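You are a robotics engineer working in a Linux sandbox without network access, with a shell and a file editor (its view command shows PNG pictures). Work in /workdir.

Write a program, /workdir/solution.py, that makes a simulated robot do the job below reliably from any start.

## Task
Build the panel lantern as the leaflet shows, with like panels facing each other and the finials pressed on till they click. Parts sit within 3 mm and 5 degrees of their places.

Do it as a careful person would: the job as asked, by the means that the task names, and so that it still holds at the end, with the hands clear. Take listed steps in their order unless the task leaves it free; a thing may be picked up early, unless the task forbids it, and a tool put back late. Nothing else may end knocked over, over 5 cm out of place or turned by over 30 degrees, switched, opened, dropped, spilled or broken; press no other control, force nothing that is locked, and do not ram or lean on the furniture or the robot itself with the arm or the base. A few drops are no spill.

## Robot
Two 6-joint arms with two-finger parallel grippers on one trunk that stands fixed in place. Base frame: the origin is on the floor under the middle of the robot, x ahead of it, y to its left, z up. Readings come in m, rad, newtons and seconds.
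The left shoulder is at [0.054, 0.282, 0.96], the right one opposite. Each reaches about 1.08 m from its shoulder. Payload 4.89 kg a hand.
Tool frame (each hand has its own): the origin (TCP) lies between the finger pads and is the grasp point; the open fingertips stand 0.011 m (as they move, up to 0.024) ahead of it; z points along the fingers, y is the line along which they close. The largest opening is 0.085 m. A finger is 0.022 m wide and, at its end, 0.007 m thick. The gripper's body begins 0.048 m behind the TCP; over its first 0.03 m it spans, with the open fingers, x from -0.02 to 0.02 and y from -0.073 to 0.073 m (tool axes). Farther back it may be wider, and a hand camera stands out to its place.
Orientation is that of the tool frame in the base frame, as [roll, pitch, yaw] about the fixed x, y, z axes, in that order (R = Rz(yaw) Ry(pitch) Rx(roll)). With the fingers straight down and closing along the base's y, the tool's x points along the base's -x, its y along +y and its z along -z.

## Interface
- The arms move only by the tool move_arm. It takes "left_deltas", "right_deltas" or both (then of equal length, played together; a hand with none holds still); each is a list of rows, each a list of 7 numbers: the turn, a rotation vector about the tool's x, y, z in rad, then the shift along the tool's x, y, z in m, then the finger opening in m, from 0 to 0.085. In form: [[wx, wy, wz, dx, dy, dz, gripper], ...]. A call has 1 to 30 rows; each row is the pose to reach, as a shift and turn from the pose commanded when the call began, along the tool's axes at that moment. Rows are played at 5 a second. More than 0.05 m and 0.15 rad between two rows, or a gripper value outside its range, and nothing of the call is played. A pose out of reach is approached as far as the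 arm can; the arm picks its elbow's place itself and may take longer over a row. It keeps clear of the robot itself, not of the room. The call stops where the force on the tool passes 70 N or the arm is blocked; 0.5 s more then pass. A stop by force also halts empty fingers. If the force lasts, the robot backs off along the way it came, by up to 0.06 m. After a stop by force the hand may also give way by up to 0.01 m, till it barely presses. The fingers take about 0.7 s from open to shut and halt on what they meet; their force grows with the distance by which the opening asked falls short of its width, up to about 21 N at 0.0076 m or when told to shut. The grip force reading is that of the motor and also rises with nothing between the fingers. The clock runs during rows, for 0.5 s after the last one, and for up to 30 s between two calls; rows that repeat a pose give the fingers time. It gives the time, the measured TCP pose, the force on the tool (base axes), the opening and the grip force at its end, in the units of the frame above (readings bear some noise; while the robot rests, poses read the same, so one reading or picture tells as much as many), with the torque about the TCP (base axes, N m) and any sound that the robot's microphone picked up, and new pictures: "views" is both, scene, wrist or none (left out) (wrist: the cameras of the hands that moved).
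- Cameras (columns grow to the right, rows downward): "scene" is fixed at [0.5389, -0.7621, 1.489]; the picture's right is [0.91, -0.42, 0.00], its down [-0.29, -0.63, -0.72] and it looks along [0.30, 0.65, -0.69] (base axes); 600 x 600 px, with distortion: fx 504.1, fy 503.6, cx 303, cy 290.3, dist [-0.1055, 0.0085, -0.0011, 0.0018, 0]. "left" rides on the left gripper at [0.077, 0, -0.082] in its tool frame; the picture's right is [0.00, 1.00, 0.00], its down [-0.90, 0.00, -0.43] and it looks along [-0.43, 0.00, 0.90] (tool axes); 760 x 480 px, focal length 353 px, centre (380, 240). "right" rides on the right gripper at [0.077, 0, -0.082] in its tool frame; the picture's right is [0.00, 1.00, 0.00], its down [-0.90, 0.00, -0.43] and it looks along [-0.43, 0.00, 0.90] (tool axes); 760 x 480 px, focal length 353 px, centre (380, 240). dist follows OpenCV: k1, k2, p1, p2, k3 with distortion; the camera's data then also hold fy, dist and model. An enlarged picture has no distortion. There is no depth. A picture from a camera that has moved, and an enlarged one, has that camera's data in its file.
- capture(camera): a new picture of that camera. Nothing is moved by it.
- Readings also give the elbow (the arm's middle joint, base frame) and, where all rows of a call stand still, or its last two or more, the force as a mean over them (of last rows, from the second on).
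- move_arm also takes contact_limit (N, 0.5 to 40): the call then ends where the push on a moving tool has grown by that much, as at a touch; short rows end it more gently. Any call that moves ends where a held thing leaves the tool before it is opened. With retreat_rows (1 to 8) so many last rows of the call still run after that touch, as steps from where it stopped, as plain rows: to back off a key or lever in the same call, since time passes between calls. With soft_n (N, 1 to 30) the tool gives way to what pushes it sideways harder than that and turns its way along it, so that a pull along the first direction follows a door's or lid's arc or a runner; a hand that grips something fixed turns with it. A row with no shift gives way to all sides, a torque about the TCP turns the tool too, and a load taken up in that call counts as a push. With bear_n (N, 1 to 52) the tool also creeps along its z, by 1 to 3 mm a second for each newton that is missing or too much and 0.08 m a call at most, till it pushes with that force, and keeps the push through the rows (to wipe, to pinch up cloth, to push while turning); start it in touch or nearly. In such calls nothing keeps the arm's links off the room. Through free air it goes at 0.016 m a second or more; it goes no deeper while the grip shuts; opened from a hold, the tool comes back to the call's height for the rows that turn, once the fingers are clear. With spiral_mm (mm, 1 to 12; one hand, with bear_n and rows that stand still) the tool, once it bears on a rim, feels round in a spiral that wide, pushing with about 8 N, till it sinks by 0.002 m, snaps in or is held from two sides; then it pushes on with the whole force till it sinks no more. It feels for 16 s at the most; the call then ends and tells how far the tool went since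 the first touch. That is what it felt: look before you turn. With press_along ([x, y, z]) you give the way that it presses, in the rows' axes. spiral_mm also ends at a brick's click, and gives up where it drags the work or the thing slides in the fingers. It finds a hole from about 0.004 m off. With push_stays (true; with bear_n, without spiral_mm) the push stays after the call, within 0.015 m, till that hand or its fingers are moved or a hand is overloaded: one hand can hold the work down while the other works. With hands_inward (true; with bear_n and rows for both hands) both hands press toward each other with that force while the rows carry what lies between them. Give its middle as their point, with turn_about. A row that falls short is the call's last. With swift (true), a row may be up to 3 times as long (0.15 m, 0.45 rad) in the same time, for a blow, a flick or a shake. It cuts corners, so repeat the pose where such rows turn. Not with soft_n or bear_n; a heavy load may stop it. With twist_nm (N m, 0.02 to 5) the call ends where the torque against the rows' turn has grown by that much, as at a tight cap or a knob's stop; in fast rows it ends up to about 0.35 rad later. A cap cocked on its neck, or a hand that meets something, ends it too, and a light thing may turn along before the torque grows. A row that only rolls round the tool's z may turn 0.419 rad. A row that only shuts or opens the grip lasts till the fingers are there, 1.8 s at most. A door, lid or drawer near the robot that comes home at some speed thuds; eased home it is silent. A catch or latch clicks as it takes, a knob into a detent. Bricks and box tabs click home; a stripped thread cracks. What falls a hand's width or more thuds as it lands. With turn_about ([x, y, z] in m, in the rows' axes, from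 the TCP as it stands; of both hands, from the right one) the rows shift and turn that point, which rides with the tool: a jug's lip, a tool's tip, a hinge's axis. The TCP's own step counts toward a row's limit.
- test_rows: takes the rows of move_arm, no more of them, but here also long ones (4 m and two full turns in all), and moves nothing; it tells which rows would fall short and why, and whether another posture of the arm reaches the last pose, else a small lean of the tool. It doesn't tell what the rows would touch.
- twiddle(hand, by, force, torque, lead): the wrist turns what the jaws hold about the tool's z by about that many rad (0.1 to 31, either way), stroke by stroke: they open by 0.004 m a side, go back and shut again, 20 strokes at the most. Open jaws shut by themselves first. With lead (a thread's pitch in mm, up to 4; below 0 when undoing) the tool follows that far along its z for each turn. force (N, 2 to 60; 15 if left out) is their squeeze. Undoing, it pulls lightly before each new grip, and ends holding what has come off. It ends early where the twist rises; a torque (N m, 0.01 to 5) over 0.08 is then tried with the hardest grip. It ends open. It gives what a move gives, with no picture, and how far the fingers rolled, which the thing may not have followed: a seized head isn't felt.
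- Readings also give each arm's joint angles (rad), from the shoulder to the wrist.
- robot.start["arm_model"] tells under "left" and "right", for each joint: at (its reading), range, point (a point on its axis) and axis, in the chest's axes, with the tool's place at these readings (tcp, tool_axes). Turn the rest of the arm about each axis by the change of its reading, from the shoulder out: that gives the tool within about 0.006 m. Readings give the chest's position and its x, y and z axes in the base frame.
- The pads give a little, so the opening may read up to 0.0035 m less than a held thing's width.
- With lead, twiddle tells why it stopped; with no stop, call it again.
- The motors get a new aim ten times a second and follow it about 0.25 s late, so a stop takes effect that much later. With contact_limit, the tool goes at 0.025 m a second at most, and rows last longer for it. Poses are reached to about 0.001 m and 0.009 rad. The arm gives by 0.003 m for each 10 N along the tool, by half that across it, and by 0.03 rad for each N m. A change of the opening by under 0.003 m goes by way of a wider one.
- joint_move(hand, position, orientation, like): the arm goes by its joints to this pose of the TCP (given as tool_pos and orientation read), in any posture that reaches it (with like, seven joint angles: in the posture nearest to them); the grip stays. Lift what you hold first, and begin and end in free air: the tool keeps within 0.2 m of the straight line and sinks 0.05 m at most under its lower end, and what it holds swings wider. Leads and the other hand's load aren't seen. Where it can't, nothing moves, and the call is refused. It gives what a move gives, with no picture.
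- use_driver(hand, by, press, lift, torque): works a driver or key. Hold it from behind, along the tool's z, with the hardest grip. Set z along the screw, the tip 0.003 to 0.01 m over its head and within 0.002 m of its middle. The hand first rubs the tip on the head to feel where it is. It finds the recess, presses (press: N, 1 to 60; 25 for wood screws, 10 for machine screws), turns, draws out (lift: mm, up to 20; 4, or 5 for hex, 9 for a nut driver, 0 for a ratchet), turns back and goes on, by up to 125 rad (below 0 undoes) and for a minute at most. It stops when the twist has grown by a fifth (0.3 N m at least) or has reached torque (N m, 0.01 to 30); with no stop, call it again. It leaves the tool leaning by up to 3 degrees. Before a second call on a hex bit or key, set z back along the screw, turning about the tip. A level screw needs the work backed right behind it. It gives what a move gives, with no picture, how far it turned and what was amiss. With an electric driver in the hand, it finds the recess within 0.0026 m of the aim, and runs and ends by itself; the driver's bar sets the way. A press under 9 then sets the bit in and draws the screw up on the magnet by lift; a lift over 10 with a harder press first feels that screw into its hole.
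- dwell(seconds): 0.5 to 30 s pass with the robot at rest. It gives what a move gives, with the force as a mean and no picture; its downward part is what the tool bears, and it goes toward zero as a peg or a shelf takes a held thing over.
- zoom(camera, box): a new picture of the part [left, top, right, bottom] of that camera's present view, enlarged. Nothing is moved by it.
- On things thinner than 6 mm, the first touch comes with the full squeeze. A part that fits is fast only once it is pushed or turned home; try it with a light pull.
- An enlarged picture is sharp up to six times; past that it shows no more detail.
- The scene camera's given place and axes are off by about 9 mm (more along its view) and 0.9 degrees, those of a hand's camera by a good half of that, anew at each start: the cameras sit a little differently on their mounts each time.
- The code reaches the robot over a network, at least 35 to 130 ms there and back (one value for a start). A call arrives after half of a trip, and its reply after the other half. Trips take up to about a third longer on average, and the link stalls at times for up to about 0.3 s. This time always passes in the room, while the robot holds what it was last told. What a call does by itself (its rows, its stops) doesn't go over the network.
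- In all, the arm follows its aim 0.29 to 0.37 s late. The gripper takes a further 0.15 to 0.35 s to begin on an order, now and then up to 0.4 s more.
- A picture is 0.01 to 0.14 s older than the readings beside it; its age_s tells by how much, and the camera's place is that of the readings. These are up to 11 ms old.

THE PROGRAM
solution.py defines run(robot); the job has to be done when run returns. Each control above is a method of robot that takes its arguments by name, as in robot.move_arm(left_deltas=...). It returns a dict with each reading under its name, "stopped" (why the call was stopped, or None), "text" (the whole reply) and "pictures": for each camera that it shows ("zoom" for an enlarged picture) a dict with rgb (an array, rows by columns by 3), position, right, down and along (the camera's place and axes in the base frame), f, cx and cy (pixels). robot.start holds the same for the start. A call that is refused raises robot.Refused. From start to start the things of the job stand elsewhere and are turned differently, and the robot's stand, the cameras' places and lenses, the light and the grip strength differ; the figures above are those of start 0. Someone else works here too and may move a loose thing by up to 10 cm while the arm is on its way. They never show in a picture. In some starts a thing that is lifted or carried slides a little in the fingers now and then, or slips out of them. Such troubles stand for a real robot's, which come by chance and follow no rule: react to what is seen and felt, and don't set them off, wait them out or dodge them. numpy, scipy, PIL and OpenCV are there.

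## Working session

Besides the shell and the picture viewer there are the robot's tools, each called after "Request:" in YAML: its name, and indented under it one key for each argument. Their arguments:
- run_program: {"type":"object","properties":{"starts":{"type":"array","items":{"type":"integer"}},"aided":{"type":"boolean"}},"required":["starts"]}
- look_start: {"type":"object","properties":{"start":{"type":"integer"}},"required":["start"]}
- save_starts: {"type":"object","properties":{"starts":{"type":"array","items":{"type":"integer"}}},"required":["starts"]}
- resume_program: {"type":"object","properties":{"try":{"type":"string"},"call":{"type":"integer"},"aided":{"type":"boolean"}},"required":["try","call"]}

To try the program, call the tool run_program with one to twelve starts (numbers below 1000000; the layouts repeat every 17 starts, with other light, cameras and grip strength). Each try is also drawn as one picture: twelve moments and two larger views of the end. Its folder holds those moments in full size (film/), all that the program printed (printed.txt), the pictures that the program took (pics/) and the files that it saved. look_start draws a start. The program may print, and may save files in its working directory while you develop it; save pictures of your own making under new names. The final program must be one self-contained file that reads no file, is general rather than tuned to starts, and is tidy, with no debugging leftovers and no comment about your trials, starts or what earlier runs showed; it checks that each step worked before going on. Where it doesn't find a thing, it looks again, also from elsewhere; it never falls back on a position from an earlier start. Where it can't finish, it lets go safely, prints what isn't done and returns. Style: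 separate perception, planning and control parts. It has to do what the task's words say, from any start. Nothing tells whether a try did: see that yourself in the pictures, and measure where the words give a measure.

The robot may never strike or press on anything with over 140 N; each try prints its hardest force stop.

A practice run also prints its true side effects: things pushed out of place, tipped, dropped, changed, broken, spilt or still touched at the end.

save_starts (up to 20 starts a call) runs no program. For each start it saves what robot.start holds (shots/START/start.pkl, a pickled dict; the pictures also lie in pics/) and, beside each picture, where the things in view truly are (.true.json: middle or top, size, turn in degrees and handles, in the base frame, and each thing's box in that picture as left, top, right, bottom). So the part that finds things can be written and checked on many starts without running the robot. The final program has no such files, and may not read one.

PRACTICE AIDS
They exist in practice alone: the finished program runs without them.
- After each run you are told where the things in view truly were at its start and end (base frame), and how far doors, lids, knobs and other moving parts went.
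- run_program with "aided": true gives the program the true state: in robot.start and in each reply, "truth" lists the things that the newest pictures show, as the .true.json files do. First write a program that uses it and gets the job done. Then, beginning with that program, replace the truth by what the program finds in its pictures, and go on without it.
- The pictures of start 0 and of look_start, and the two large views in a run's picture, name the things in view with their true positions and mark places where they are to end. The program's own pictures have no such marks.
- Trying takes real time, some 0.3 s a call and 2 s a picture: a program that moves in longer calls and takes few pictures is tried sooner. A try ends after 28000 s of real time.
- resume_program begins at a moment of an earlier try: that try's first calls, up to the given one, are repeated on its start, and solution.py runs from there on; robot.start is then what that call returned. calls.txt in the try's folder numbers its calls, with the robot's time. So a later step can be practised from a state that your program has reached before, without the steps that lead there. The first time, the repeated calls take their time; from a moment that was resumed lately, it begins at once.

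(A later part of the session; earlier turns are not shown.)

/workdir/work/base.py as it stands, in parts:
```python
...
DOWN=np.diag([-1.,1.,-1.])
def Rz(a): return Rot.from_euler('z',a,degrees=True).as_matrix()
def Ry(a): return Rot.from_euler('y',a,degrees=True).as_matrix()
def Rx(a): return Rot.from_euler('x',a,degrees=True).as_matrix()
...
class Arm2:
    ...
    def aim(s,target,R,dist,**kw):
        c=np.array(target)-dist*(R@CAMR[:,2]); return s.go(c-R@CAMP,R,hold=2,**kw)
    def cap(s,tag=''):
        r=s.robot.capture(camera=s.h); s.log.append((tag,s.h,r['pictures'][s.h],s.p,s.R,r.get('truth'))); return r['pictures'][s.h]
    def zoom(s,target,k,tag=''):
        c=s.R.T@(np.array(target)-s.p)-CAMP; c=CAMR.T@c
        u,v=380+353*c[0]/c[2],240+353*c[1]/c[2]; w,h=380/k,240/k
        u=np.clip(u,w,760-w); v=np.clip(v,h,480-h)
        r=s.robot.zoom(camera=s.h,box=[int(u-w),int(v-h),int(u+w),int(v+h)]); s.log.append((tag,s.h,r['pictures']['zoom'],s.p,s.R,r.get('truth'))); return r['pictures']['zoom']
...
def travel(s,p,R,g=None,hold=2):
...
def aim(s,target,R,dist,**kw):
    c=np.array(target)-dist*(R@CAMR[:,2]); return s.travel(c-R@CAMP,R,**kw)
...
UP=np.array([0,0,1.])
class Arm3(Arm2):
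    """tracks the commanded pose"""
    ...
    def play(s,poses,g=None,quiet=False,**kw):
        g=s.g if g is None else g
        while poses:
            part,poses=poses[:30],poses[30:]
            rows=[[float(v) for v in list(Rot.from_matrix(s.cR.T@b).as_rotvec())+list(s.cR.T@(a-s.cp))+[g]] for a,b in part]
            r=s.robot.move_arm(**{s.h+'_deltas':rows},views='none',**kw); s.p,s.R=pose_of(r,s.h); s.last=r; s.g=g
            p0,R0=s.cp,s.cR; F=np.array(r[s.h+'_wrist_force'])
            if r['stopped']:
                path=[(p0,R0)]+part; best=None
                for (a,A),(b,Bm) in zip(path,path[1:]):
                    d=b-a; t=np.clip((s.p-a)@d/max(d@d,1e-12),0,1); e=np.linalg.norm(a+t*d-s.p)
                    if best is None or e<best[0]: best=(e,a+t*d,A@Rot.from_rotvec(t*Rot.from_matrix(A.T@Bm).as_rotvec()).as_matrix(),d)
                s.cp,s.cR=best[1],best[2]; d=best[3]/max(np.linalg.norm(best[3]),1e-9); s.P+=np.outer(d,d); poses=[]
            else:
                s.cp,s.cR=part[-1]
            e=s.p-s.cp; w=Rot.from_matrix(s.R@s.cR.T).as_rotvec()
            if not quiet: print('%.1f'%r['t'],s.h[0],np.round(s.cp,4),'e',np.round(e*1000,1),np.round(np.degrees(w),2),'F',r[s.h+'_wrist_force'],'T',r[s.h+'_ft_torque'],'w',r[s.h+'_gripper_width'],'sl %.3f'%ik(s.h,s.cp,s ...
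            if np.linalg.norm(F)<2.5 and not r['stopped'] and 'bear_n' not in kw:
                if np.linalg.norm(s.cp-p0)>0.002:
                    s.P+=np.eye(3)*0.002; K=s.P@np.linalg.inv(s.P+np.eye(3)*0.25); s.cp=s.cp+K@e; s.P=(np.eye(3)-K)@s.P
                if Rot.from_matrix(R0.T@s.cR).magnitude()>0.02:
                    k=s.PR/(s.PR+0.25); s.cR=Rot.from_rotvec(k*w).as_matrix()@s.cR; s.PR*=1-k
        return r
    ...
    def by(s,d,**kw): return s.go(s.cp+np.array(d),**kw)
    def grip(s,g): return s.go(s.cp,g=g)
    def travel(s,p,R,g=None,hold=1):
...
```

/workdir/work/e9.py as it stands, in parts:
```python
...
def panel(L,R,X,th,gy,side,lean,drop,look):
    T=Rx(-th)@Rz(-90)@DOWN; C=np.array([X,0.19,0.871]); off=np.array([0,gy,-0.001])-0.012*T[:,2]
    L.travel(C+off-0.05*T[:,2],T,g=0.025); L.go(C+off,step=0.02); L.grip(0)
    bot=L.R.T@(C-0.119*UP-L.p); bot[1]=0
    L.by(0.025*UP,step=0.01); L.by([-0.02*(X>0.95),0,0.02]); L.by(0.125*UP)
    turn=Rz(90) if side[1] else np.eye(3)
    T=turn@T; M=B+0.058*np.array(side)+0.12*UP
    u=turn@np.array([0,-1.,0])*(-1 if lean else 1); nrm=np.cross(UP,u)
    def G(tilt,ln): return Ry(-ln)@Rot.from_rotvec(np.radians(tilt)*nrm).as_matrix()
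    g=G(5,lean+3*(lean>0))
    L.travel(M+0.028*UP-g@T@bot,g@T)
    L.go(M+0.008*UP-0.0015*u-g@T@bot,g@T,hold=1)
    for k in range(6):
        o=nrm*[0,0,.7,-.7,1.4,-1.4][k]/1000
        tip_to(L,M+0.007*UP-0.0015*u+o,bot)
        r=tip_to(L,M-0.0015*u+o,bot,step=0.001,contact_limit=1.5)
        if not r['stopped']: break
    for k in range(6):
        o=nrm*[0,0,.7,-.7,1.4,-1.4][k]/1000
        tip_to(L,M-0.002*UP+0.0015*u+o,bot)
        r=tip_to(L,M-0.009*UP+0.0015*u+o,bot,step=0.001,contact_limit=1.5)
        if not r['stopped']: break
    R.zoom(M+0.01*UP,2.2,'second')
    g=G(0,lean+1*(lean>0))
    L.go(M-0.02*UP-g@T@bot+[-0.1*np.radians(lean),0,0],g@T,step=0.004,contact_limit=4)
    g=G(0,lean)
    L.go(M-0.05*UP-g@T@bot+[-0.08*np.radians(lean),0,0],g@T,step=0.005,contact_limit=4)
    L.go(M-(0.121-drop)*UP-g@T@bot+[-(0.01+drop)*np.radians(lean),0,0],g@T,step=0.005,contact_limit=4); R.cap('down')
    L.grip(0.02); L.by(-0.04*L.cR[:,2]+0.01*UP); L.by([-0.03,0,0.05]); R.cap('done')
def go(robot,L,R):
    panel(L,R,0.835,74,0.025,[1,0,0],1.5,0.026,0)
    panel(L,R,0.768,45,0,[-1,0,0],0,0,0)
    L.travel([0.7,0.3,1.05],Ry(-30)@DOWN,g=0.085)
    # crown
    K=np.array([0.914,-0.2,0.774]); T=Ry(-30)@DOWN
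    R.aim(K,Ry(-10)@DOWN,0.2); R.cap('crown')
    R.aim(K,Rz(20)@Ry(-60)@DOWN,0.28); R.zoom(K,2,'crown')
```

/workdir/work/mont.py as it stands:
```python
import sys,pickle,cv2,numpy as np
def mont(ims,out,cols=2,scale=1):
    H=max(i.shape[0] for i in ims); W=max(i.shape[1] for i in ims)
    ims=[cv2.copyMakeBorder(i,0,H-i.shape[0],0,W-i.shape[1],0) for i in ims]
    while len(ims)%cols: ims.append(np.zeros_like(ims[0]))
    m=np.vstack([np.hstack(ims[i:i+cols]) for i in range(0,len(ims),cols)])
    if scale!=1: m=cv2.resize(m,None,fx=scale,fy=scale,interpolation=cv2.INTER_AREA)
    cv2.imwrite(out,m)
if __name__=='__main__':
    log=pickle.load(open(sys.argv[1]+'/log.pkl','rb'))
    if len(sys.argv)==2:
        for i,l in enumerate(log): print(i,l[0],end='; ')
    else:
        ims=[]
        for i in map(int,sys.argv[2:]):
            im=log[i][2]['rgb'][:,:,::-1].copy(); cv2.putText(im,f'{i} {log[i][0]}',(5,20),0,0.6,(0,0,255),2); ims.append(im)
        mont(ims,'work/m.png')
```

View /workdir/work/m.png

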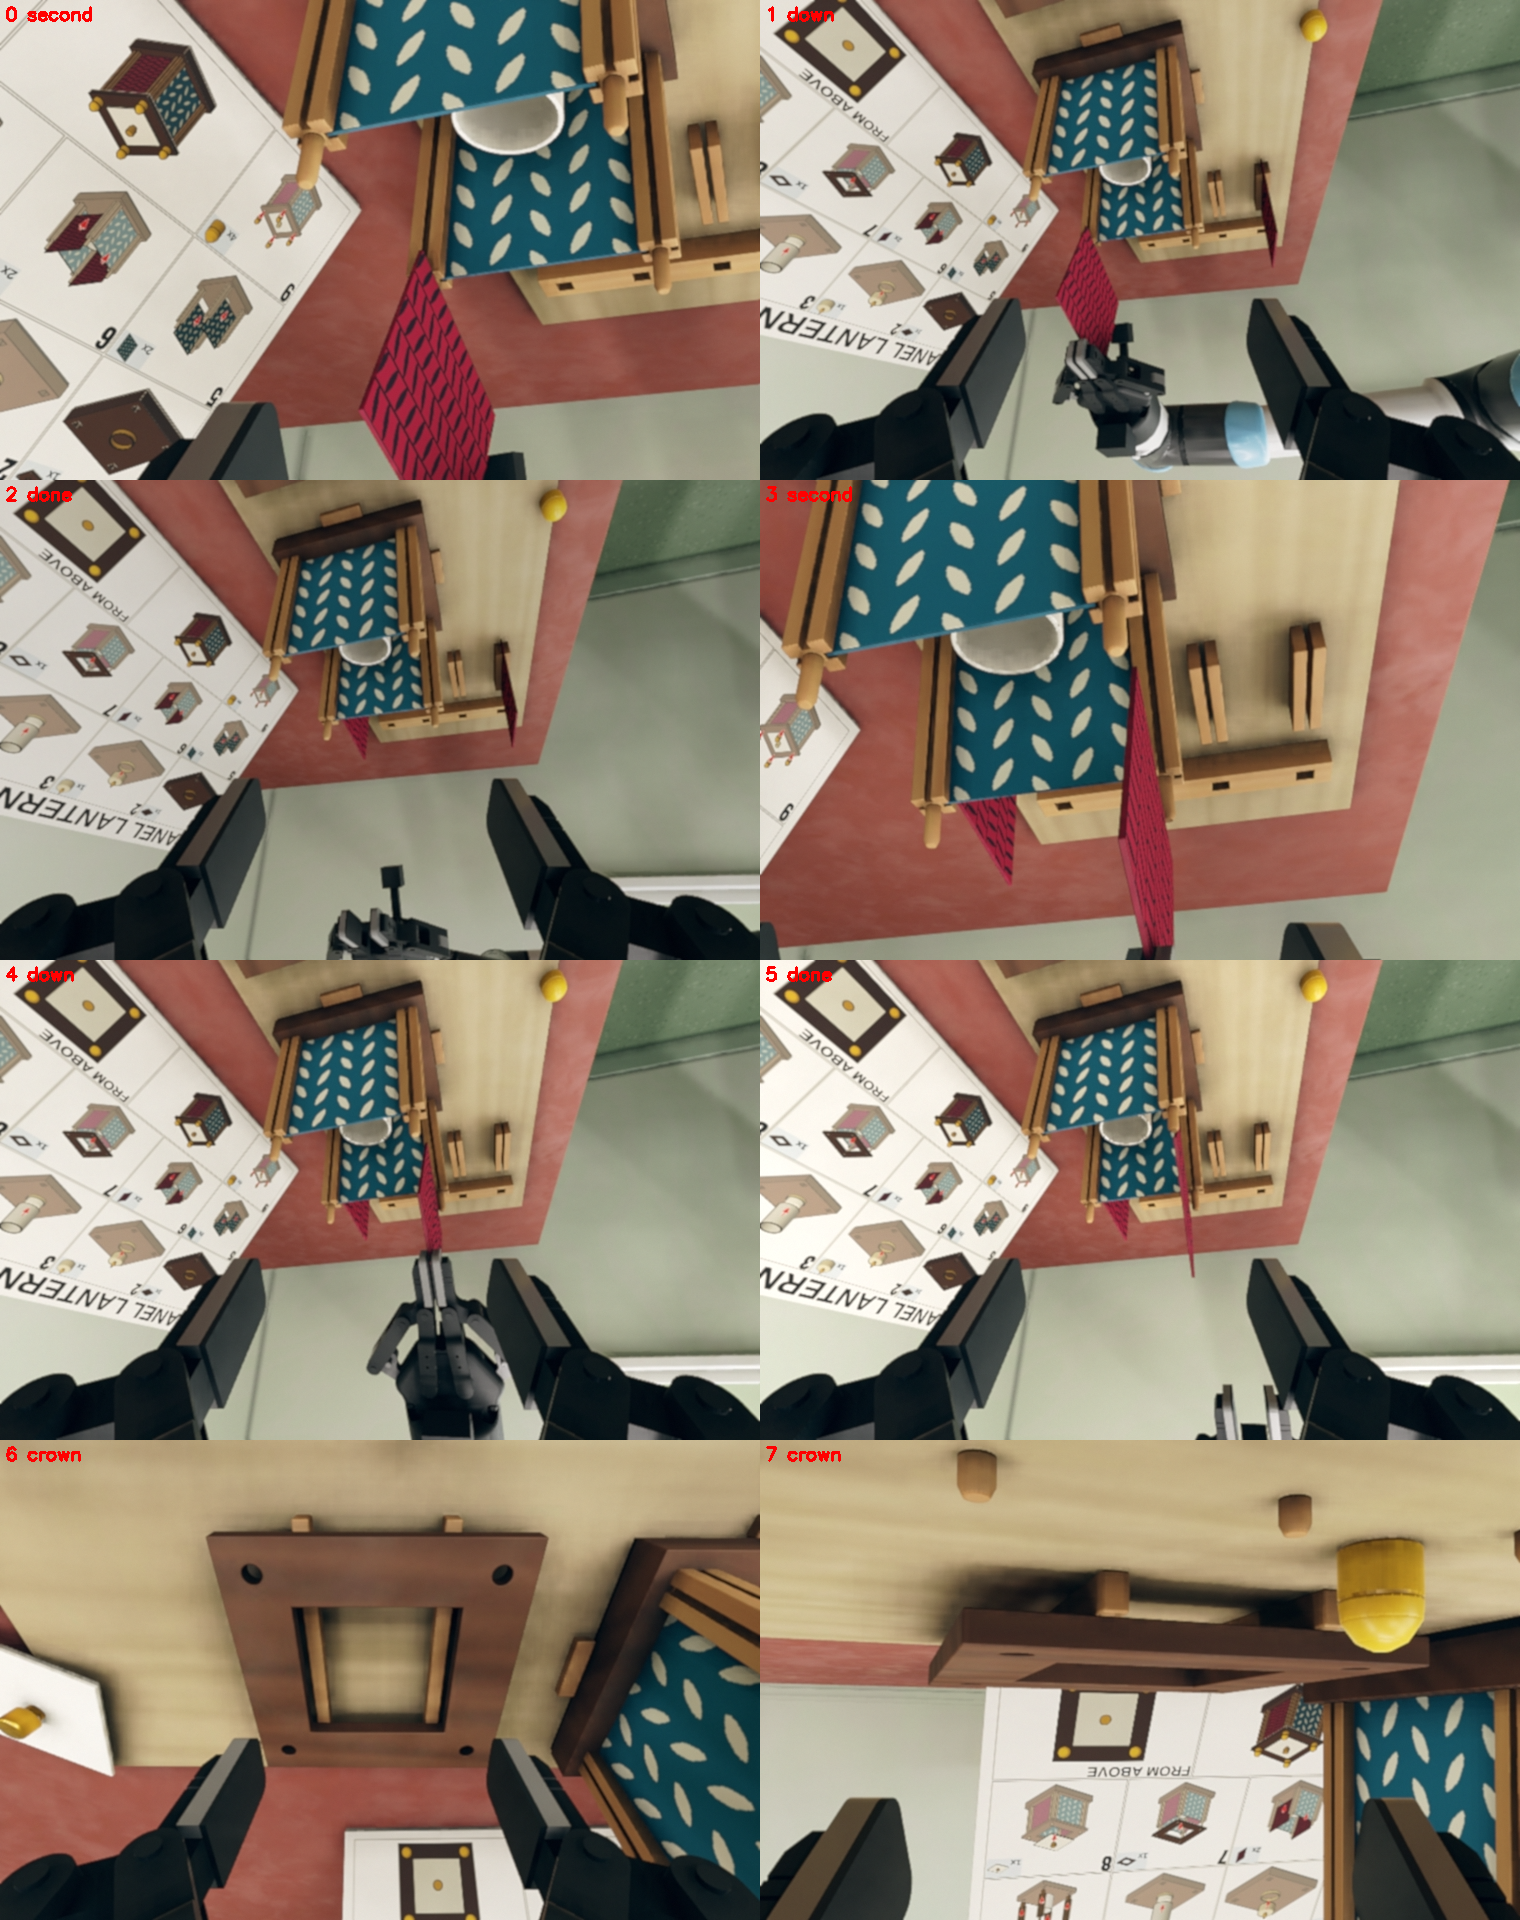

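```bash
cd /workdir && python3 - <<'E'
s=open('work/base.py').read()
s=s.replace("""                if np.linalg.norm(s.cp-p0)>0.002:
""","""                if np.linalg.norm(e)>0.0022 or np.linalg.norm(w)>0.012:
                    s.cp,s.cR=s.p.copy(),s.R.copy(); s.P=np.eye(3)*0.25; s.PR=0.25; print('  resync')
                elif np.linalg.norm(s.cp-p0)>0.002:
""").replace("                if Rot.from_matrix(R0.T@s.cR).magnitude()>0.02:","                if Rot.from_matrix(R0.T@s.cR).magnitude()>0.02 and np.linalg.norm(w)<0.012:")
open('work/base.py','w').write(s)
s=open('work/e9.py').read()
s=s.replace("    L.travel(C+off-0.05*T[:,2],T,g=0.025);","    L.travel(C+off-0.05*T[:,2]+0.15*UP,T,g=0.025); L.by(-0.15*UP);")
s=s[:s.index("    R.aim(K,Ry(-10)")]
open('work/e10.py','w').write(s)
E
cat work/base.py work/e10.py > solution.py
```

```text
(no output)
```

Request:
resume_program:
  try: "008_start11"
  call: 147

```text
start 11: the program ran to its end; ended at 315 s after 45 calls; force stops 0; side effects: none; picture: runs/010_start11/film.png
truly, at the start (base frame, m): battery candle middle [0.728, 0.165, 0.773], turned 179.0 degrees; opal chimney middle [0.783, -0.402, 0.789], turned 144.0 degrees; grooved post middle [0.769, 0.3, 0.835], turned -90.0 degrees; grooved post middle [0.834, 0.3, 0.835], turned -90.0 degrees; grooved post middle [0.899, 0.3, 0.835], turned -90.0 degrees; grooved post middle [0.964, 0.3, 0.835], turned -90.0 degrees; fabric panel middle [0.9, 0.19, 0.811], turned -90.0 degrees; fabric panel middle [0.768, 0.19, 0.811], turned -90.0 degrees; fabric panel middle [0.965, 0.19, 0.811], turned -90.0 degrees; fabric panel middle [0.835, 0.19, 0.811], turned -90.0 degrees; crown frame middle [0.914, -0.2, 0.769], turned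 -90.0 degrees; opal diffuser middle [0.953, -0.425, 0.763], turned -20.0 degrees; finial middle [0.687, -0.198, 0.752], turned 103.0 degrees; finial middle [0.792, -0.182, 0.764], turned -22.0 degrees; finial middle [0.701, -0.124, 0.752], turned 104.0 degrees; finial middle [0.729, -0.041, 0.764], turned -91.0 degrees
truly, at the end (base frame, m): opal chimney middle [0.918, 0.0, 0.815], turned 142.0 degrees; grooved post middle [0.976, -0.062, 0.839], turned -91.0 degrees; grooved post middle [0.976, 0.059, 0.839], turned -91.0 degrees; grooved post middle [0.86, -0.06, 0.839], turned -91.0 degrees; grooved post middle [0.861, 0.059, 0.839], turned -90.0 degrees; fabric panel middle [0.917, -0.061, 0.837], turned -1.0 degrees; fabric panel middle [0.86, -0.001, 0.837], turned -90.0 degrees; fabric panel middle [0.918, 0.059, 0.837], turned 0.0 degrees; fabric panel middle [0.975, 0.0, 0.862], turned -91.0 degrees; crown frame middle [0.914, -0.2, 0.769], turned -90.0 degrees; opal diffuser middle [0.953, -0.425, 0.763], turned -20.0 degrees; finial middle [0.701, -0.124, 0.752], turned 104.0 degrees; finial middle [0.729, -0.041, 0.764], turned -91.0 degrees; lantern base middle [0.918, -0.001, 0.769], turned -91.0 degrees; lantern board middle [0.869, 0.0, 0.757], turned -90.0 degrees; lantern leaflet middle [1.203, -0.019, 0.873], turned -88.0 degrees
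02, 0.02, 0.02] w 0.0248 sl 0.153  
280.5 l [0.768  0.2339 0.9138] e [-0.7  0.2  0.9] [-0.19  0.06 -0.14] F [-0.4, 0.4, -0.2] T [-0.03, -0.02, 0.02] w 0.0248 sl 0.204  
281.9 l [0.768  0.1985 0.8785] e [-0.2  0.2  0.3] [-0.07  0.06 -0.14] F [0.2, 0.1, -0.3] T [0.0, -0.01, 0.0] w 0.0248 sl 0.211  
283.5 l [0.768  0.1985 0.8785] e [-0.1  0.2  0.2] [-0.07 -0.02 -0.18] F [0.4, 0.1, 0.2] T [0.03, -0.01, -0.02] w 0.0024 sl 0.211  
284.9 l [0.768  0.1985 0.9035] e [0.2 0.3 0.3] [-0.07 -0.02 -0.18] F [0.0, 0.1, -0.6] T [0.0, -0.02, 0.02] w 0.0024 sl 0.206  
285.9 l [0.768  0.1985 0.9235] e [0.2 0.3 0.1] [-0.07  0.06 -0.14] F [0.1, -0.3, -0.7] T [-0.04, 0.03, -0.02] w 0.0024 sl 0.202  
287.5 l [0.768  0.1986 1.0485] e [ 1.1 -0.7  1.4] [-0.07 -0.03 -0.11] F [0.8, 1.3, 0.4] T [-0.01, 0.01, 0.0] w 0.0024 sl 0.160  
290.6 l [ 0.8605 -0.0026  1.053 ] e [-0.1  0.6  0.1] [0.12 0.25 0.21] F [0.1, 0.7, -0.9] T [-0.03, -0.01, -0.01] w 0.0024 sl 0.037  
292.8 l [ 0.8605 -0.0011  1.033 ] e [1.3 0.3 0.2] [0.12 0.25 0.21] F [-0.2, -0.2, 0.4] T [0.0, 0.0, 0.01] w 0.0024 sl 0.044  
293.8 l [ 0.8611 -0.0013  1.032 ] e [ 0.7  0.4 -0.1] [0.12 0.25 0.21] F [-0.9, 0.0, -0.8] T [0.02, 0.01, -0.05] w 0.0024 sl 0.043  
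296.0 l [ 0.8611 -0.0013  1.025 ] e [0.3 0.2 0. ] [0.12 0.25 0.21] F [0.0, 1.9, 0.2] T [0.02, -0.02, -0.03] w 0.0024 sl 0.046  
297.0 l [ 0.8611 -0.0043  1.023 ] e [ 0.5  0.  -0.2] [0.12 0.25 0.21] F [-0.4, -0.2, 0.3] T [0.0, -0.01, 0.03] w 0.0024 sl 0.045  
299.2 l [ 0.8611 -0.0043  1.016 ] e [ 0.4  0.7 -0.4] [0.06 0.29 0.28] F [-0.6, 0.5, -0.4] T [0.0, 0.02, 0.02] w 0.0024 sl 0.047  
301.2 l [0.8605 0.0085 1.0047] e [ 0.3  0.3 -0. ] [-0.32 -0.06  0.08] F [0.6, 1.0, -1.0] T [-0.04, 0.02, 0.02] w 0.0024 sl 0.063  
303.2 l [0.8605 0.0085 0.9747] e [0.2 0.7 0.9] [-0.21 -0.06  0.08] F [-0.2, 0.1, 0.5] T [0.03, -0.03, -0.01] w 0.0024 sl 0.071  
307.0 l [0.8605 0.0085 0.9037] e [-0.1 -0.5  1. ] [-0.21 -0.06  0.08] F [-0.5, -0.5, 1.2] T [0.06, 0.03, -0.03] w 0.0024 sl 0.084  
308.7 l [0.8605 0.0085 0.9038] e [ 0.  -0.4 -0.2] [-0.21 -0.06  0.08] F [-0.5, 0.2, -0.5] T [0.03, 0.02, -0.01] w 0.0201 sl 0.084  
309.9 l [0.8605 0.0367 0.9421] e [-0.3  0.8  0.4] [-0.32 -0.06  0.08] F [0.4, 1.3, 1.4] T [0.03, 0.02, 0.0] w 0.0201 sl 0.085  
311.1 l [0.8305 0.0368 0.9921] e [-1.   0.4  0.2] [-0.21 -0.15  0.16] F [0.0, -0.5, 0.4] T [0.03, 0.0, -0.01] w 0.0201 sl 0.102  
314.9 l [0.7  0.3  1.05] e [-0.7 -1.2 -0.7] [-0.08  0.03 -0.08] F [0.6, -0.2, 0.2] T [0.0, 0.03, 0.02] w 0.0852 sl 0.321
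```

```bash
cd /workdir && cut -c1-175 runs/010_start11/printed.txt | head -22; python3 work/mont.py runs/010_start11 0 1 2 3 4 5; tail -1 runs/010_start11/calls.txt
```

```text
246.1 l [0.835  0.2746 1.0371] e [1.3 0.5 1.6] [ 0.2   0.31 -0.09] F [-0.4, 0.5, 0.9] T [0.0, 0.02, 0.0] w 0.0249 sl 0.088  
247.7 l [0.8357 0.2749 0.8879] e [ 1.2 -0.9 -0.5] [-0.13  0.2  -0.1 ] F [-0.6, -0.7, 0.0] T [0.0, -0.03, 0.0] w 0.0249 sl 0.116  
249.1 l [0.835  0.2265 0.8733] e [ 0.8 -0.2  0.2] [ 0.1   0.17 -0.1 ] F [-0.2, 0.8, -0.2] T [0.01, -0.01, -0.02] w 0.0249 sl 0.130  
250.7 l [0.8352 0.2265 0.8734] e [ 0.5 -0.2  0.1] [-0.18  0.06 -0.12] F [0.0, -1.0, -0.6] T [-0.05, 0.02, 0.0] w 0.0026 sl 0.130  
252.2 l [0.8352 0.2265 0.8984] e [ 0.2 -0.3  0.2] [-0.18 -0.05 -0.02] F [0.3, -0.2, -0.3] T [0.02, 0.03, 0.0] w 0.0026 sl 0.128  
253.2 l [0.8352 0.2264 0.9184] e [ 0.4 -0.9  0.2] [-0.18 -0.02 -0.13] F [-0.1, 0.3, 0.5] T [0.0, -0.02, 0.01] w 0.0026 sl 0.126  
254.8 l [0.8353 0.2263 1.0434] e [ 0.9 -0.1  0.3] [-0.18 -0.07 -0.08] F [-0.1, 0.6, -0.3] T [0.05, 0.01, 0.01] w 0.0026 sl 0.099  
257.2 l [0.9672 0.0466 1.0436] e [-0.4 -1.1  0.9] [-0.15  0.01  0.01] F [0.4, 0.0, 0.2] T [0.03, -0.02, 0.0] w 0.0026 sl 0.004  
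258.4 l [0.9672 0.0451 1.0236] e [-0.   0.2  0.8] [-0.15  0.01  0.01] F [0.4, 0.9, 0.3] T [-0.03, -0.01, -0.02] w 0.0026 sl 0.006  
259.4 l [0.9673 0.0454 1.0225] e [-0.4 -0.2  0.6] [-0.2   0.04  0.07] F [-0.9, 0.7, -0.9] T [0.02, 0.02, -0.01] w 0.0026 sl 0.006  
261.8 l [0.9673 0.0455 1.0154] e [-0.3 -0.4  0.4] [-0.2   0.04  0.07] F [0.4, -0.1, 0.0] T [0.02, 0.01, 0.0] w 0.0026 sl 0.007  
262.8 l [0.9673 0.0485 1.0134] e [-0.3  0.1  0.3] [-0.21  0.02  0.06] F [0.0, 0.0, 0.1] T [-0.01, -0.03, -0.01] w 0.0026 sl 0.008  
265.2 l [0.9672 0.0485 1.0064] e [0.9 0.2 0.4] [-0.2   0.04  0.07] F [0.2, -0.8, -0.5] T [-0.03, 0.0, 0.01] w 0.0026 sl 0.009  
266.9 l [0.9686 0.0361 0.9994] e [ 0.2  0.6 -0. ] [-0.12 -0.09  0.02] F [0.2, 0.3, 0.0] T [0.02, -0.03, -0.01] w 0.0026 sl 0.002  
269.1 l [0.9712 0.0361 0.9695] e [0.1 0.2 0.8] [ 0.13 -0.06  0.  ] F [1.1, -0.5, -0.6] T [0.02, -0.03, -0.03] w 0.0026 sl 0.002  
272.0 l [0.9724 0.0361 0.9245] e [-0.3 -0.   0.8] [ 0.01 -0.08 -0.  ] F [0.2, -0.3, 0.9] T [-0.02, -0.06, -0.06] w 0.0026 sl 0.003  
273.7 l [0.9723 0.0361 0.9246] e [-0.2  0.1  0.3] [ 0.01 -0.08 -0.  ] F [-0.3, -0.1, 0.0] T [0.05, 0.01, 0.02] w 0.0201 sl 0.003  
275.1 l [0.9721 0.0746 0.9456] e [0.7 0.3 0.5] [-0.1  -0.07 -0.  ] F [-0.1, 0.9, -0.3] T [0.0, 0.01, 0.03] w 0.0201 sl 0.007  
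276.3 l [0.9421 0.0746 0.9957] e [-0.   0.5 -0.6] [-0.04 -0.04  0.06] F [-0.2, 0.0, 0.1] T [-0.02, -0.02, 0.03] w 0.0201 sl 0.032  
278.9 l [0.768  0.2338 1.0638] e [-0.2  0.7 -0.2] [-0.09  0.02 -0.13] F [-0.1, 0.1, 0.0] T [0.02, 0.02, 0.02] w 0.0248 sl 0.153  
280.5 l [0.768  0.2339 0.9138] e [-0.7  0.2  0.9] [-0.19  0.06 -0.14] F [-0.4, 0.4, -0.2] T [-0.03, -0.02, 0.02] w 0.0248 sl 0.204  
281.9 l [0.768  0.1985 0.8785] e [-0.2  0.2  0.3] [-0.07  0.06 -0.14] F [0.2, 0.1, -0.3] T [0.0, -0.01, 0.0] w 0.0248 sl 0.211  
192 314.9 s move_arm
```

View /workdir/work/m.png

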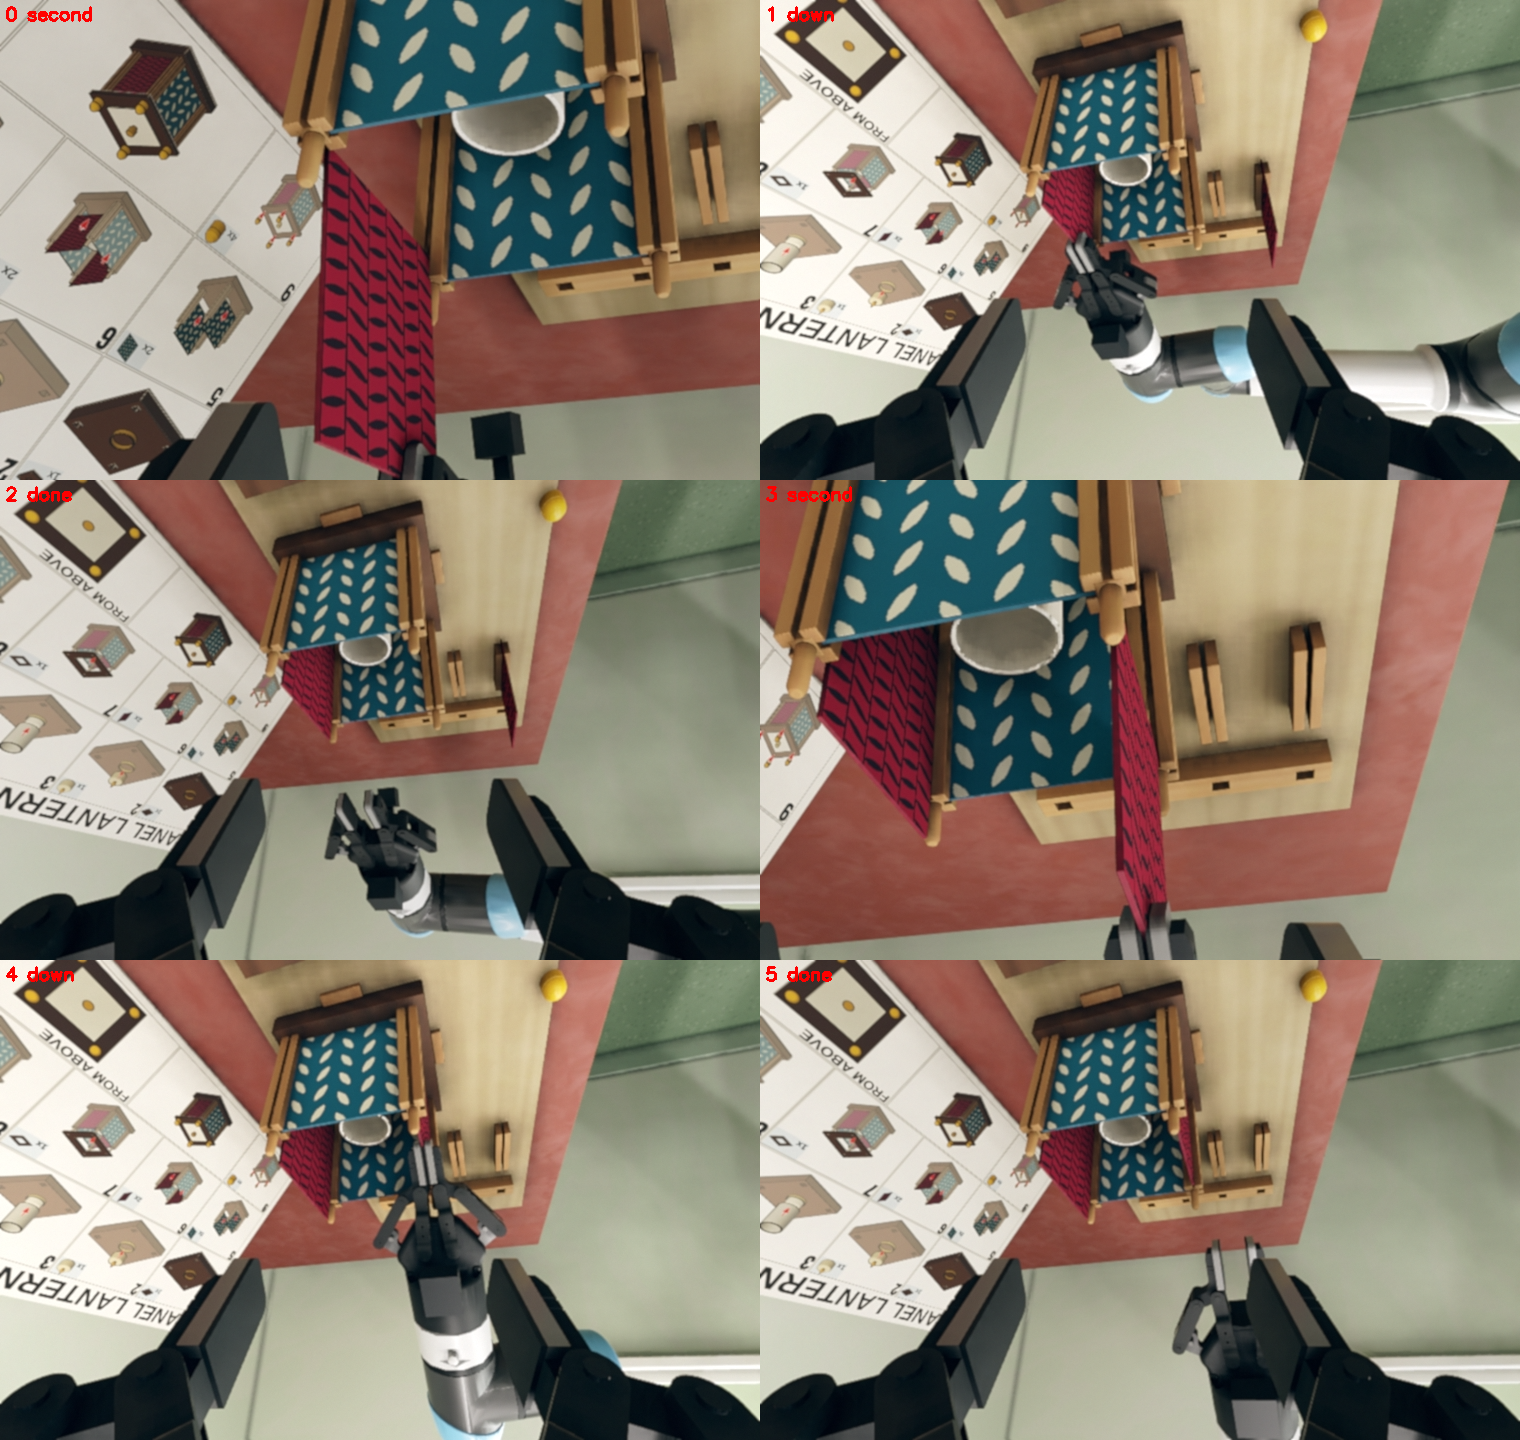

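```bash
cd /workdir && cat > work/e11.py <<'E'
def run(robot):
    log=[]
    L=Arm3(robot,'left',log); R=Arm3(robot,'right',log)
    np.set_printoptions(suppress=True)
    try: go(robot,L,R)
    finally: pickle.dump(log,open('log.pkl','wb'))
B=np.array([0.918,-0.001,0.778])
def go(robot,L,R):
    R.travel([0.7,-0.25,1.1],Ry(-20)@DOWN)
    L.aim(B+0.14*UP,Rz(-25)@Ry(-20)@DOWN,0.2); L.cap('before')
    T=Ry(-60)@DOWN; c=B+[0.058,0,0.119]; off=-0.018*T[:,2]-0.011*T[:,0]
    L.travel(c+off+0.05*UP,T,g=0); L.by(-0.02*UP)
    L.go(c+off-0.003*UP,step=0.002,contact_limit=3); L.by(0.05*UP)
    L.aim(B+0.14*UP,Rz(-25)@Ry(-20)@DOWN,0.2,g=0.085); L.cap('after')
    L.aim(B+0.14*UP,Rz(-55)@Ry(-50)@DOWN,0.3); L.zoom(B+0.14*UP,2,'after')
    K=np.array([0.914,-0.2,0.774]); T=Rx(40)@Rz(90)@DOWN
    g=K+[-0.0585,0,-0.005]-0.008*T[:,2]
    R.travel(g+0.1*UP,T,g=0.05); R.by(-0.07*UP); R.cap('pre'); R.go(g,step=0.005,contact_limit=3); R.grip(0); R.cap('grip')
    top=R.R.T@(K-R.p)
    R.by(0.02*UP,step=0.005); R.cap('lift'); R.by(0.16*UP)
    R.go(B+0.175*UP-T@top,T); R.cap('hover'); L.zoom(B+0.14*UP,2,'hover')
    R.go(B+0.155*UP-R.R@top,step=0.01); R.cap('hover'); L.zoom(B+0.14*UP,2,'hover')
    R.go(B+0.128*UP-R.R@top,step=0.002,contact_limit=3); R.cap('down'); L.zoom(B+0.14*UP,2,'down')
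E
cat work/base.py work/e11.py > solution.py
```

```text
(no output)
```

Request:
resume_program:
  try: "010_start11"
  call: 192
  aided: true

```text
start 11: the program ran to its end; ended at 348 s after 29 calls; force stops 0; side effects: ln frame is still touched; picture: runs/011_start11/film.png
truly, at the start (base frame, m): battery candle middle [0.728, 0.165, 0.773], turned 179.0 degrees; opal chimney middle [0.783, -0.402, 0.789], turned 144.0 degrees; grooved post middle [0.769, 0.3, 0.835], turned -90.0 degrees; grooved post middle [0.834, 0.3, 0.835], turned -90.0 degrees; grooved post middle [0.899, 0.3, 0.835], turned -90.0 degrees; grooved post middle [0.964, 0.3, 0.835], turned -90.0 degrees; fabric panel middle [0.9, 0.19, 0.811], turned -90.0 degrees; fabric panel middle [0.768, 0.19, 0.811], turned -90.0 degrees; fabric panel middle [0.965, 0.19, 0.811], turned -90.0 degrees; fabric panel middle [0.835, 0.19, 0.811], turned -90.0 degrees; crown frame middle [0.914, -0.2, 0.769], turned -90.0 degrees; opal diffuser middle [0.953, -0.425, 0.763], turned -20.0 degrees; finial middle [0.687, -0.198, 0.752], turned 103.0 degrees; finial middle [0.792, -0.182, 0.764], turned -22.0 degrees; finial middle [0.701, -0.124, 0.752], turned 104.0 degrees; finial middle [0.729, -0.041, 0.764], turned -91.0 degrees
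truly, at the end (base frame, m): battery candle middle [0.918, -0.001, 0.799], turned 180.0 degrees; opal chimney middle [0.918, 0.0, 0.815], turned 142.0 degrees; grooved post middle [0.976, -0.062, 0.839], turned -90.0 degrees; grooved post middle [0.976, 0.06, 0.839], turned -91.0 degrees; grooved post middle [0.86, -0.061, 0.839], turned -91.0 degrees; grooved post middle [0.86, 0.061, 0.839], turned -91.0 degrees; fabric panel middle [0.917, -0.062, 0.837], turned 0.0 degrees; fabric panel middle [0.86, 0.001, 0.849], turned -90.0 degrees; fabric panel middle [0.918, 0.061, 0.837], turned -1.0 degrees; fabric panel middle [0.974, 0.0, 0.854], turned -92.0 degrees; crown frame middle [0.918, -0.001, 0.925], turned -90.0 degrees; opal diffuser middle [0.953, -0.425, 0.763], turned -20.0 degrees; finial middle [0.792, -0.182, 0.764], turned -22.0 degrees; lantern base middle [0.918, -0.001, 0.769], turned -91.0 degrees; lantern board middle [0.869, 0.0, 0.757], turned -90.0 degrees; lantern leaflet middle [1.203, -0.019, 0.873], turned -88.0 degrees
315.1 r [ 0.7  -0.25  1.1 ] e [-0.4  0.3  0.7] [-0.03 -0.11  0.08] F [0.6, -0.5, 0.1] T [-0.01, 0.04, -0.02] w 0.0753 sl 0.238  
317.9 l [0.8797 0.0169 1.0074] e [0.5 1.3 1.4] [-0.12 -0.06 -0.05] F [-0.6, 0.8, -0.7] T [-0.03, 0.0, 0.02] w 0.0856 sl 0.052  
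320.5 l [ 0.9659 -0.001   0.9655] e [0.7 0.5 0.3] [ 0.01  0.01 -0.07] F [0.4, 0.1, -0.1] T [0.01, 0.0, 0.03] w 0.0 sl 0.066  
321.5 l [ 0.9661 -0.0008  0.9456] e [0.3 0.1 0.8] [-0.02 -0.11  0.04] F [-0.3, 0.2, 0.0] T [0.01, 0.01, -0.02] w 0.0 sl 0.067  
324.1 l [ 0.9661 -0.0009  0.9312] e [-0.1  0.3 -0. ] [ 0.04 -0.11  0.01] F [-0.2, -0.1, 0.2] T [0.03, 0.0, 0.01] w 0.0 sl 0.067 stopped in row 10 (left hand): the force on the tool changed 
325.4 l [ 0.9661 -0.0009  0.9812] e [0.2 0.3 0.1] [0.04 0.01 0.01] F [-0.5, 0.1, 0.9] T [0.0, 0.01, 0.01] w 0.0 sl 0.065  
327.8 l [0.8797 0.0169 1.0074] e [-1.1  0.8  0.4] [ 0.08 -0.03  0.07] F [0.4, 0.2, -0.6] T [0.01, 0.01, 0.02] w 0.0852 sl 0.052  
330.1 l [0.8158 0.1449 0.9993] e [-1.   0.6  0.4] [ 0.12 -0.21  0.08] F [-0.1, 0.7, -0.2] T [-0.01, 0.03, -0.02] w 0.0852 sl 0.236  
333.9 r [ 0.8555 -0.2051  0.8751] e [-0.8  0.5  0.4] [-0.01 -0.16  0.03] F [0.7, -0.6, 0.2] T [0.02, -0.01, 0.0] w 0.0499 sl 0.122  
335.1 r [ 0.8552 -0.205   0.8053] e [0.2 0.1 0.5] [-0.01 -0.02  0.03] F [0.1, -0.9, -0.4] T [0.02, 0.0, 0.03] w 0.0499 sl 0.130  
337.4 r [ 0.8555 -0.2051  0.7751] e [ 0.  -0.7 -0. ] [-0.   -0.11 -0.04] F [-0.9, -0.6, -0.1] T [-0.03, 0.0, 0.0] w 0.0499 sl 0.130  
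339.1 r [ 0.8555 -0.2053  0.7751] e [ 0.2 -0.8  1.8] [-0.01  0.03  0.08] F [-0.8, -1.9, 4.5] T [0.02, -0.11, -0.02] w 0.0327 sl 0.130  
341.0 r [ 0.8555 -0.2053  0.7951] e [ 0.1 -0.3 -0.2] [-0.01  0.12  0.04] F [-0.5, 0.2, -0.6] T [-0.03, 0.03, 0.02] w 0.0327 sl 0.130  
342.9 r [ 0.8555 -0.2053  0.9551] e [ 0.7  1.  -0.3] [-0.12  0.12  0.04] F [-0.2, -0.1, -0.6] T [-0.07, 0.0, 0.0] w 0.0327 sl 0.105  
344.8 r [ 0.8597 -0.007   0.9559] e [ 1.   0.6 -0.6] [-0.12  0.07  0.05] F [0.4, 0.8, 0.2] T [-0.01, 0.08, 0.02] w 0.0327 sl 0.068  
346.2 r [ 0.8597 -0.0071  0.936 ] e [-0.  -0.2 -0.6] [-0.01  0.07  0.05] F [-0.8, 0.2, -1.0] T [0.01, 0.05, 0.02] w 0.0327 sl 0.072  
348.0 r [ 0.8597 -0.0071  0.9335] e [-0.1 -0.1 -0. ] [-0.01  0.02  0.  ] F [0.0, -0.1, 0.1] T [0.02, 0.02, -0.01] w 0.0327 sl 0.072 stopped in row 4 (right hand): the force on the tool changed
```

```bash
cd /workdir && python3 work/mont.py runs/011_start11; python3 work/mont.py runs/011_start11 0 1 2 3 5 6 7 9 10 11; python3 - <<'E'
import pickle
for l in pickle.load(open('runs/011_start11/log.pkl','rb')):
    print(l[0],[(t['name'][-5:],t['centre'],t['yaw'],t['tilt']) for t in l[5] if 'post' in t['name'] or 'panel' in t['name'] or 'crown' in t['name'] or 'base' in t['name']] if l[0] in('before','after','down') else '')
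print([t for t in l[5] if 'lantern' in t['name']])
E
```

```text
0 before; 1 after; 2 after; 3 pre; 4 grip; 5 lift; 6 hover; 7 hover; 8 hover; 9 hover; 10 down; 11 down; before [(' post', [0.976, -0.062, 0.839], -91.0, 2), (' post', [0.977, 0.059, 0.839], -91.0, 2), (' post', [0.86, -0.061, 0.839], -91.0, 3), (' post', [0.86, 0.061, 0.84], -91.0, 3), ('panel', [0.917, -0.062, 0.837], 0.0, 2), ('panel', [0.86, 0.001, 0.85], -90.0, 1), ('panel', [0.918, 0.06, 0.837], -1.0, 3), ('panel', [0.976, 0.001, 0.862], -91.0, 0), ('frame', [0.914, -0.2, 0.769], -90.0, 0), (' base', [0.918, -0.001, 0.769], -91.0, 0)]
after [(' post', [0.976, -0.062, 0.839], -90.0, 2), (' post', [0.976, 0.06, 0.839], -91.0, 3), (' post', [0.86, -0.061, 0.839], -91.0, 3), (' post', [0.86, 0.061, 0.84], -91.0, 3), ('panel', [0.917, -0.062, 0.837], 0.0, 3), ('panel', [0.86, 0.0, 0.85], -90.0, 1), ('panel', [0.918, 0.061, 0.837], -1.0, 3), ('panel', [0.974, 0.0, 0.854], -92.0, 1), ('frame', [0.914, -0.2, 0.769], -90.0, 0), (' base', [0.918, -0.001, 0.769], -91.0, 0)]
after [(' post', [0.976, -0.062, 0.839], -90.0, 2), (' post', [0.976, 0.06, 0.839], -91.0, 3), (' post', [0.86, -0.061, 0.839], -91.0, 3), (' post', [0.86, 0.061, 0.84], -91.0, 3), ('panel', [0.917, -0.062, 0.837], 0.0, 3), ('panel', [0.86, 0.0, 0.85], -90.0, 1), ('panel', [0.918, 0.061, 0.837], -1.0, 3), ('panel', [0.974, 0.0, 0.854], -92.0, 1), ('frame', [0.914, -0.2, 0.769], -90.0, 0), (' base', [0.918, -0.001, 0.769], -91.0, 0)]
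pre 
grip 
lift 
hover 
hover 
hover 
hover 
down [(' post', [0.976, -0.062, 0.839], -90.0, 2), (' post', [0.976, 0.06, 0.839], -91.0, 3), (' post', [0.86, -0.061, 0.839], -91.0, 3), (' post', [0.86, 0.061, 0.839], -91.0, 3), ('panel', [0.917, -0.062, 0.837], 0.0, 3), ('panel', [0.86, 0.001, 0.849], -90.0, 1), ('panel', [0.918, 0.061, 0.837], -1.0, 3), ('panel', [0.974, 0.0, 0.854], -92.0, 1), ('frame', [0.918, -0.001, 0.925], -90.0, 0), (' base', [0.918, -0.001, 0.769], -91.0, 0)]
down [(' post', [0.976, -0.062, 0.839], -90.0, 2), (' post', [0.976, 0.06, 0.839], -91.0, 3), (' post', [0.86, -0.061, 0.839], -91.0, 3), (' post', [0.86, 0.061, 0.839], -91.0, 3), ('panel', [0.917, -0.062, 0.837], 0.0, 3), ('panel', [0.86, 0.001, 0.849], -90.0, 1), ('panel', [0.918, 0.061, 0.837], -1.0, 3), ('panel', [0.974, 0.0, 0.854], -92.0, 1), ('frame', [0.918, -0.001, 0.925], -90.0, 0), (' base', [0.918, -0.001, 0.769], -91.0, 0)]
[{'name': 'lantern base', 'centre': [0.918, -0.001, 0.769], 'size': [0.15, 0.15, 0.034], 'yaw': -91.0, 'tilt': 0, 'foot_top_z': [0.752, 0.786]}, {'name': 'lantern board', 'centre': [0.869, 0.0, 0.757], 'size': [0.82, 0.29, 0.034], 'yaw': -90.0, 'tilt': 0, 'foot_top_z': [0.74, 0.774]}, {'name': 'lantern leaflet', 'centre': [1.203, -0.019, 0.873], 'size': [0.42, 0.193, 0.265], 'yaw': -88.0, 'tilt': 0, 'foot_top_z': [0.74, 1.005]}]
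```

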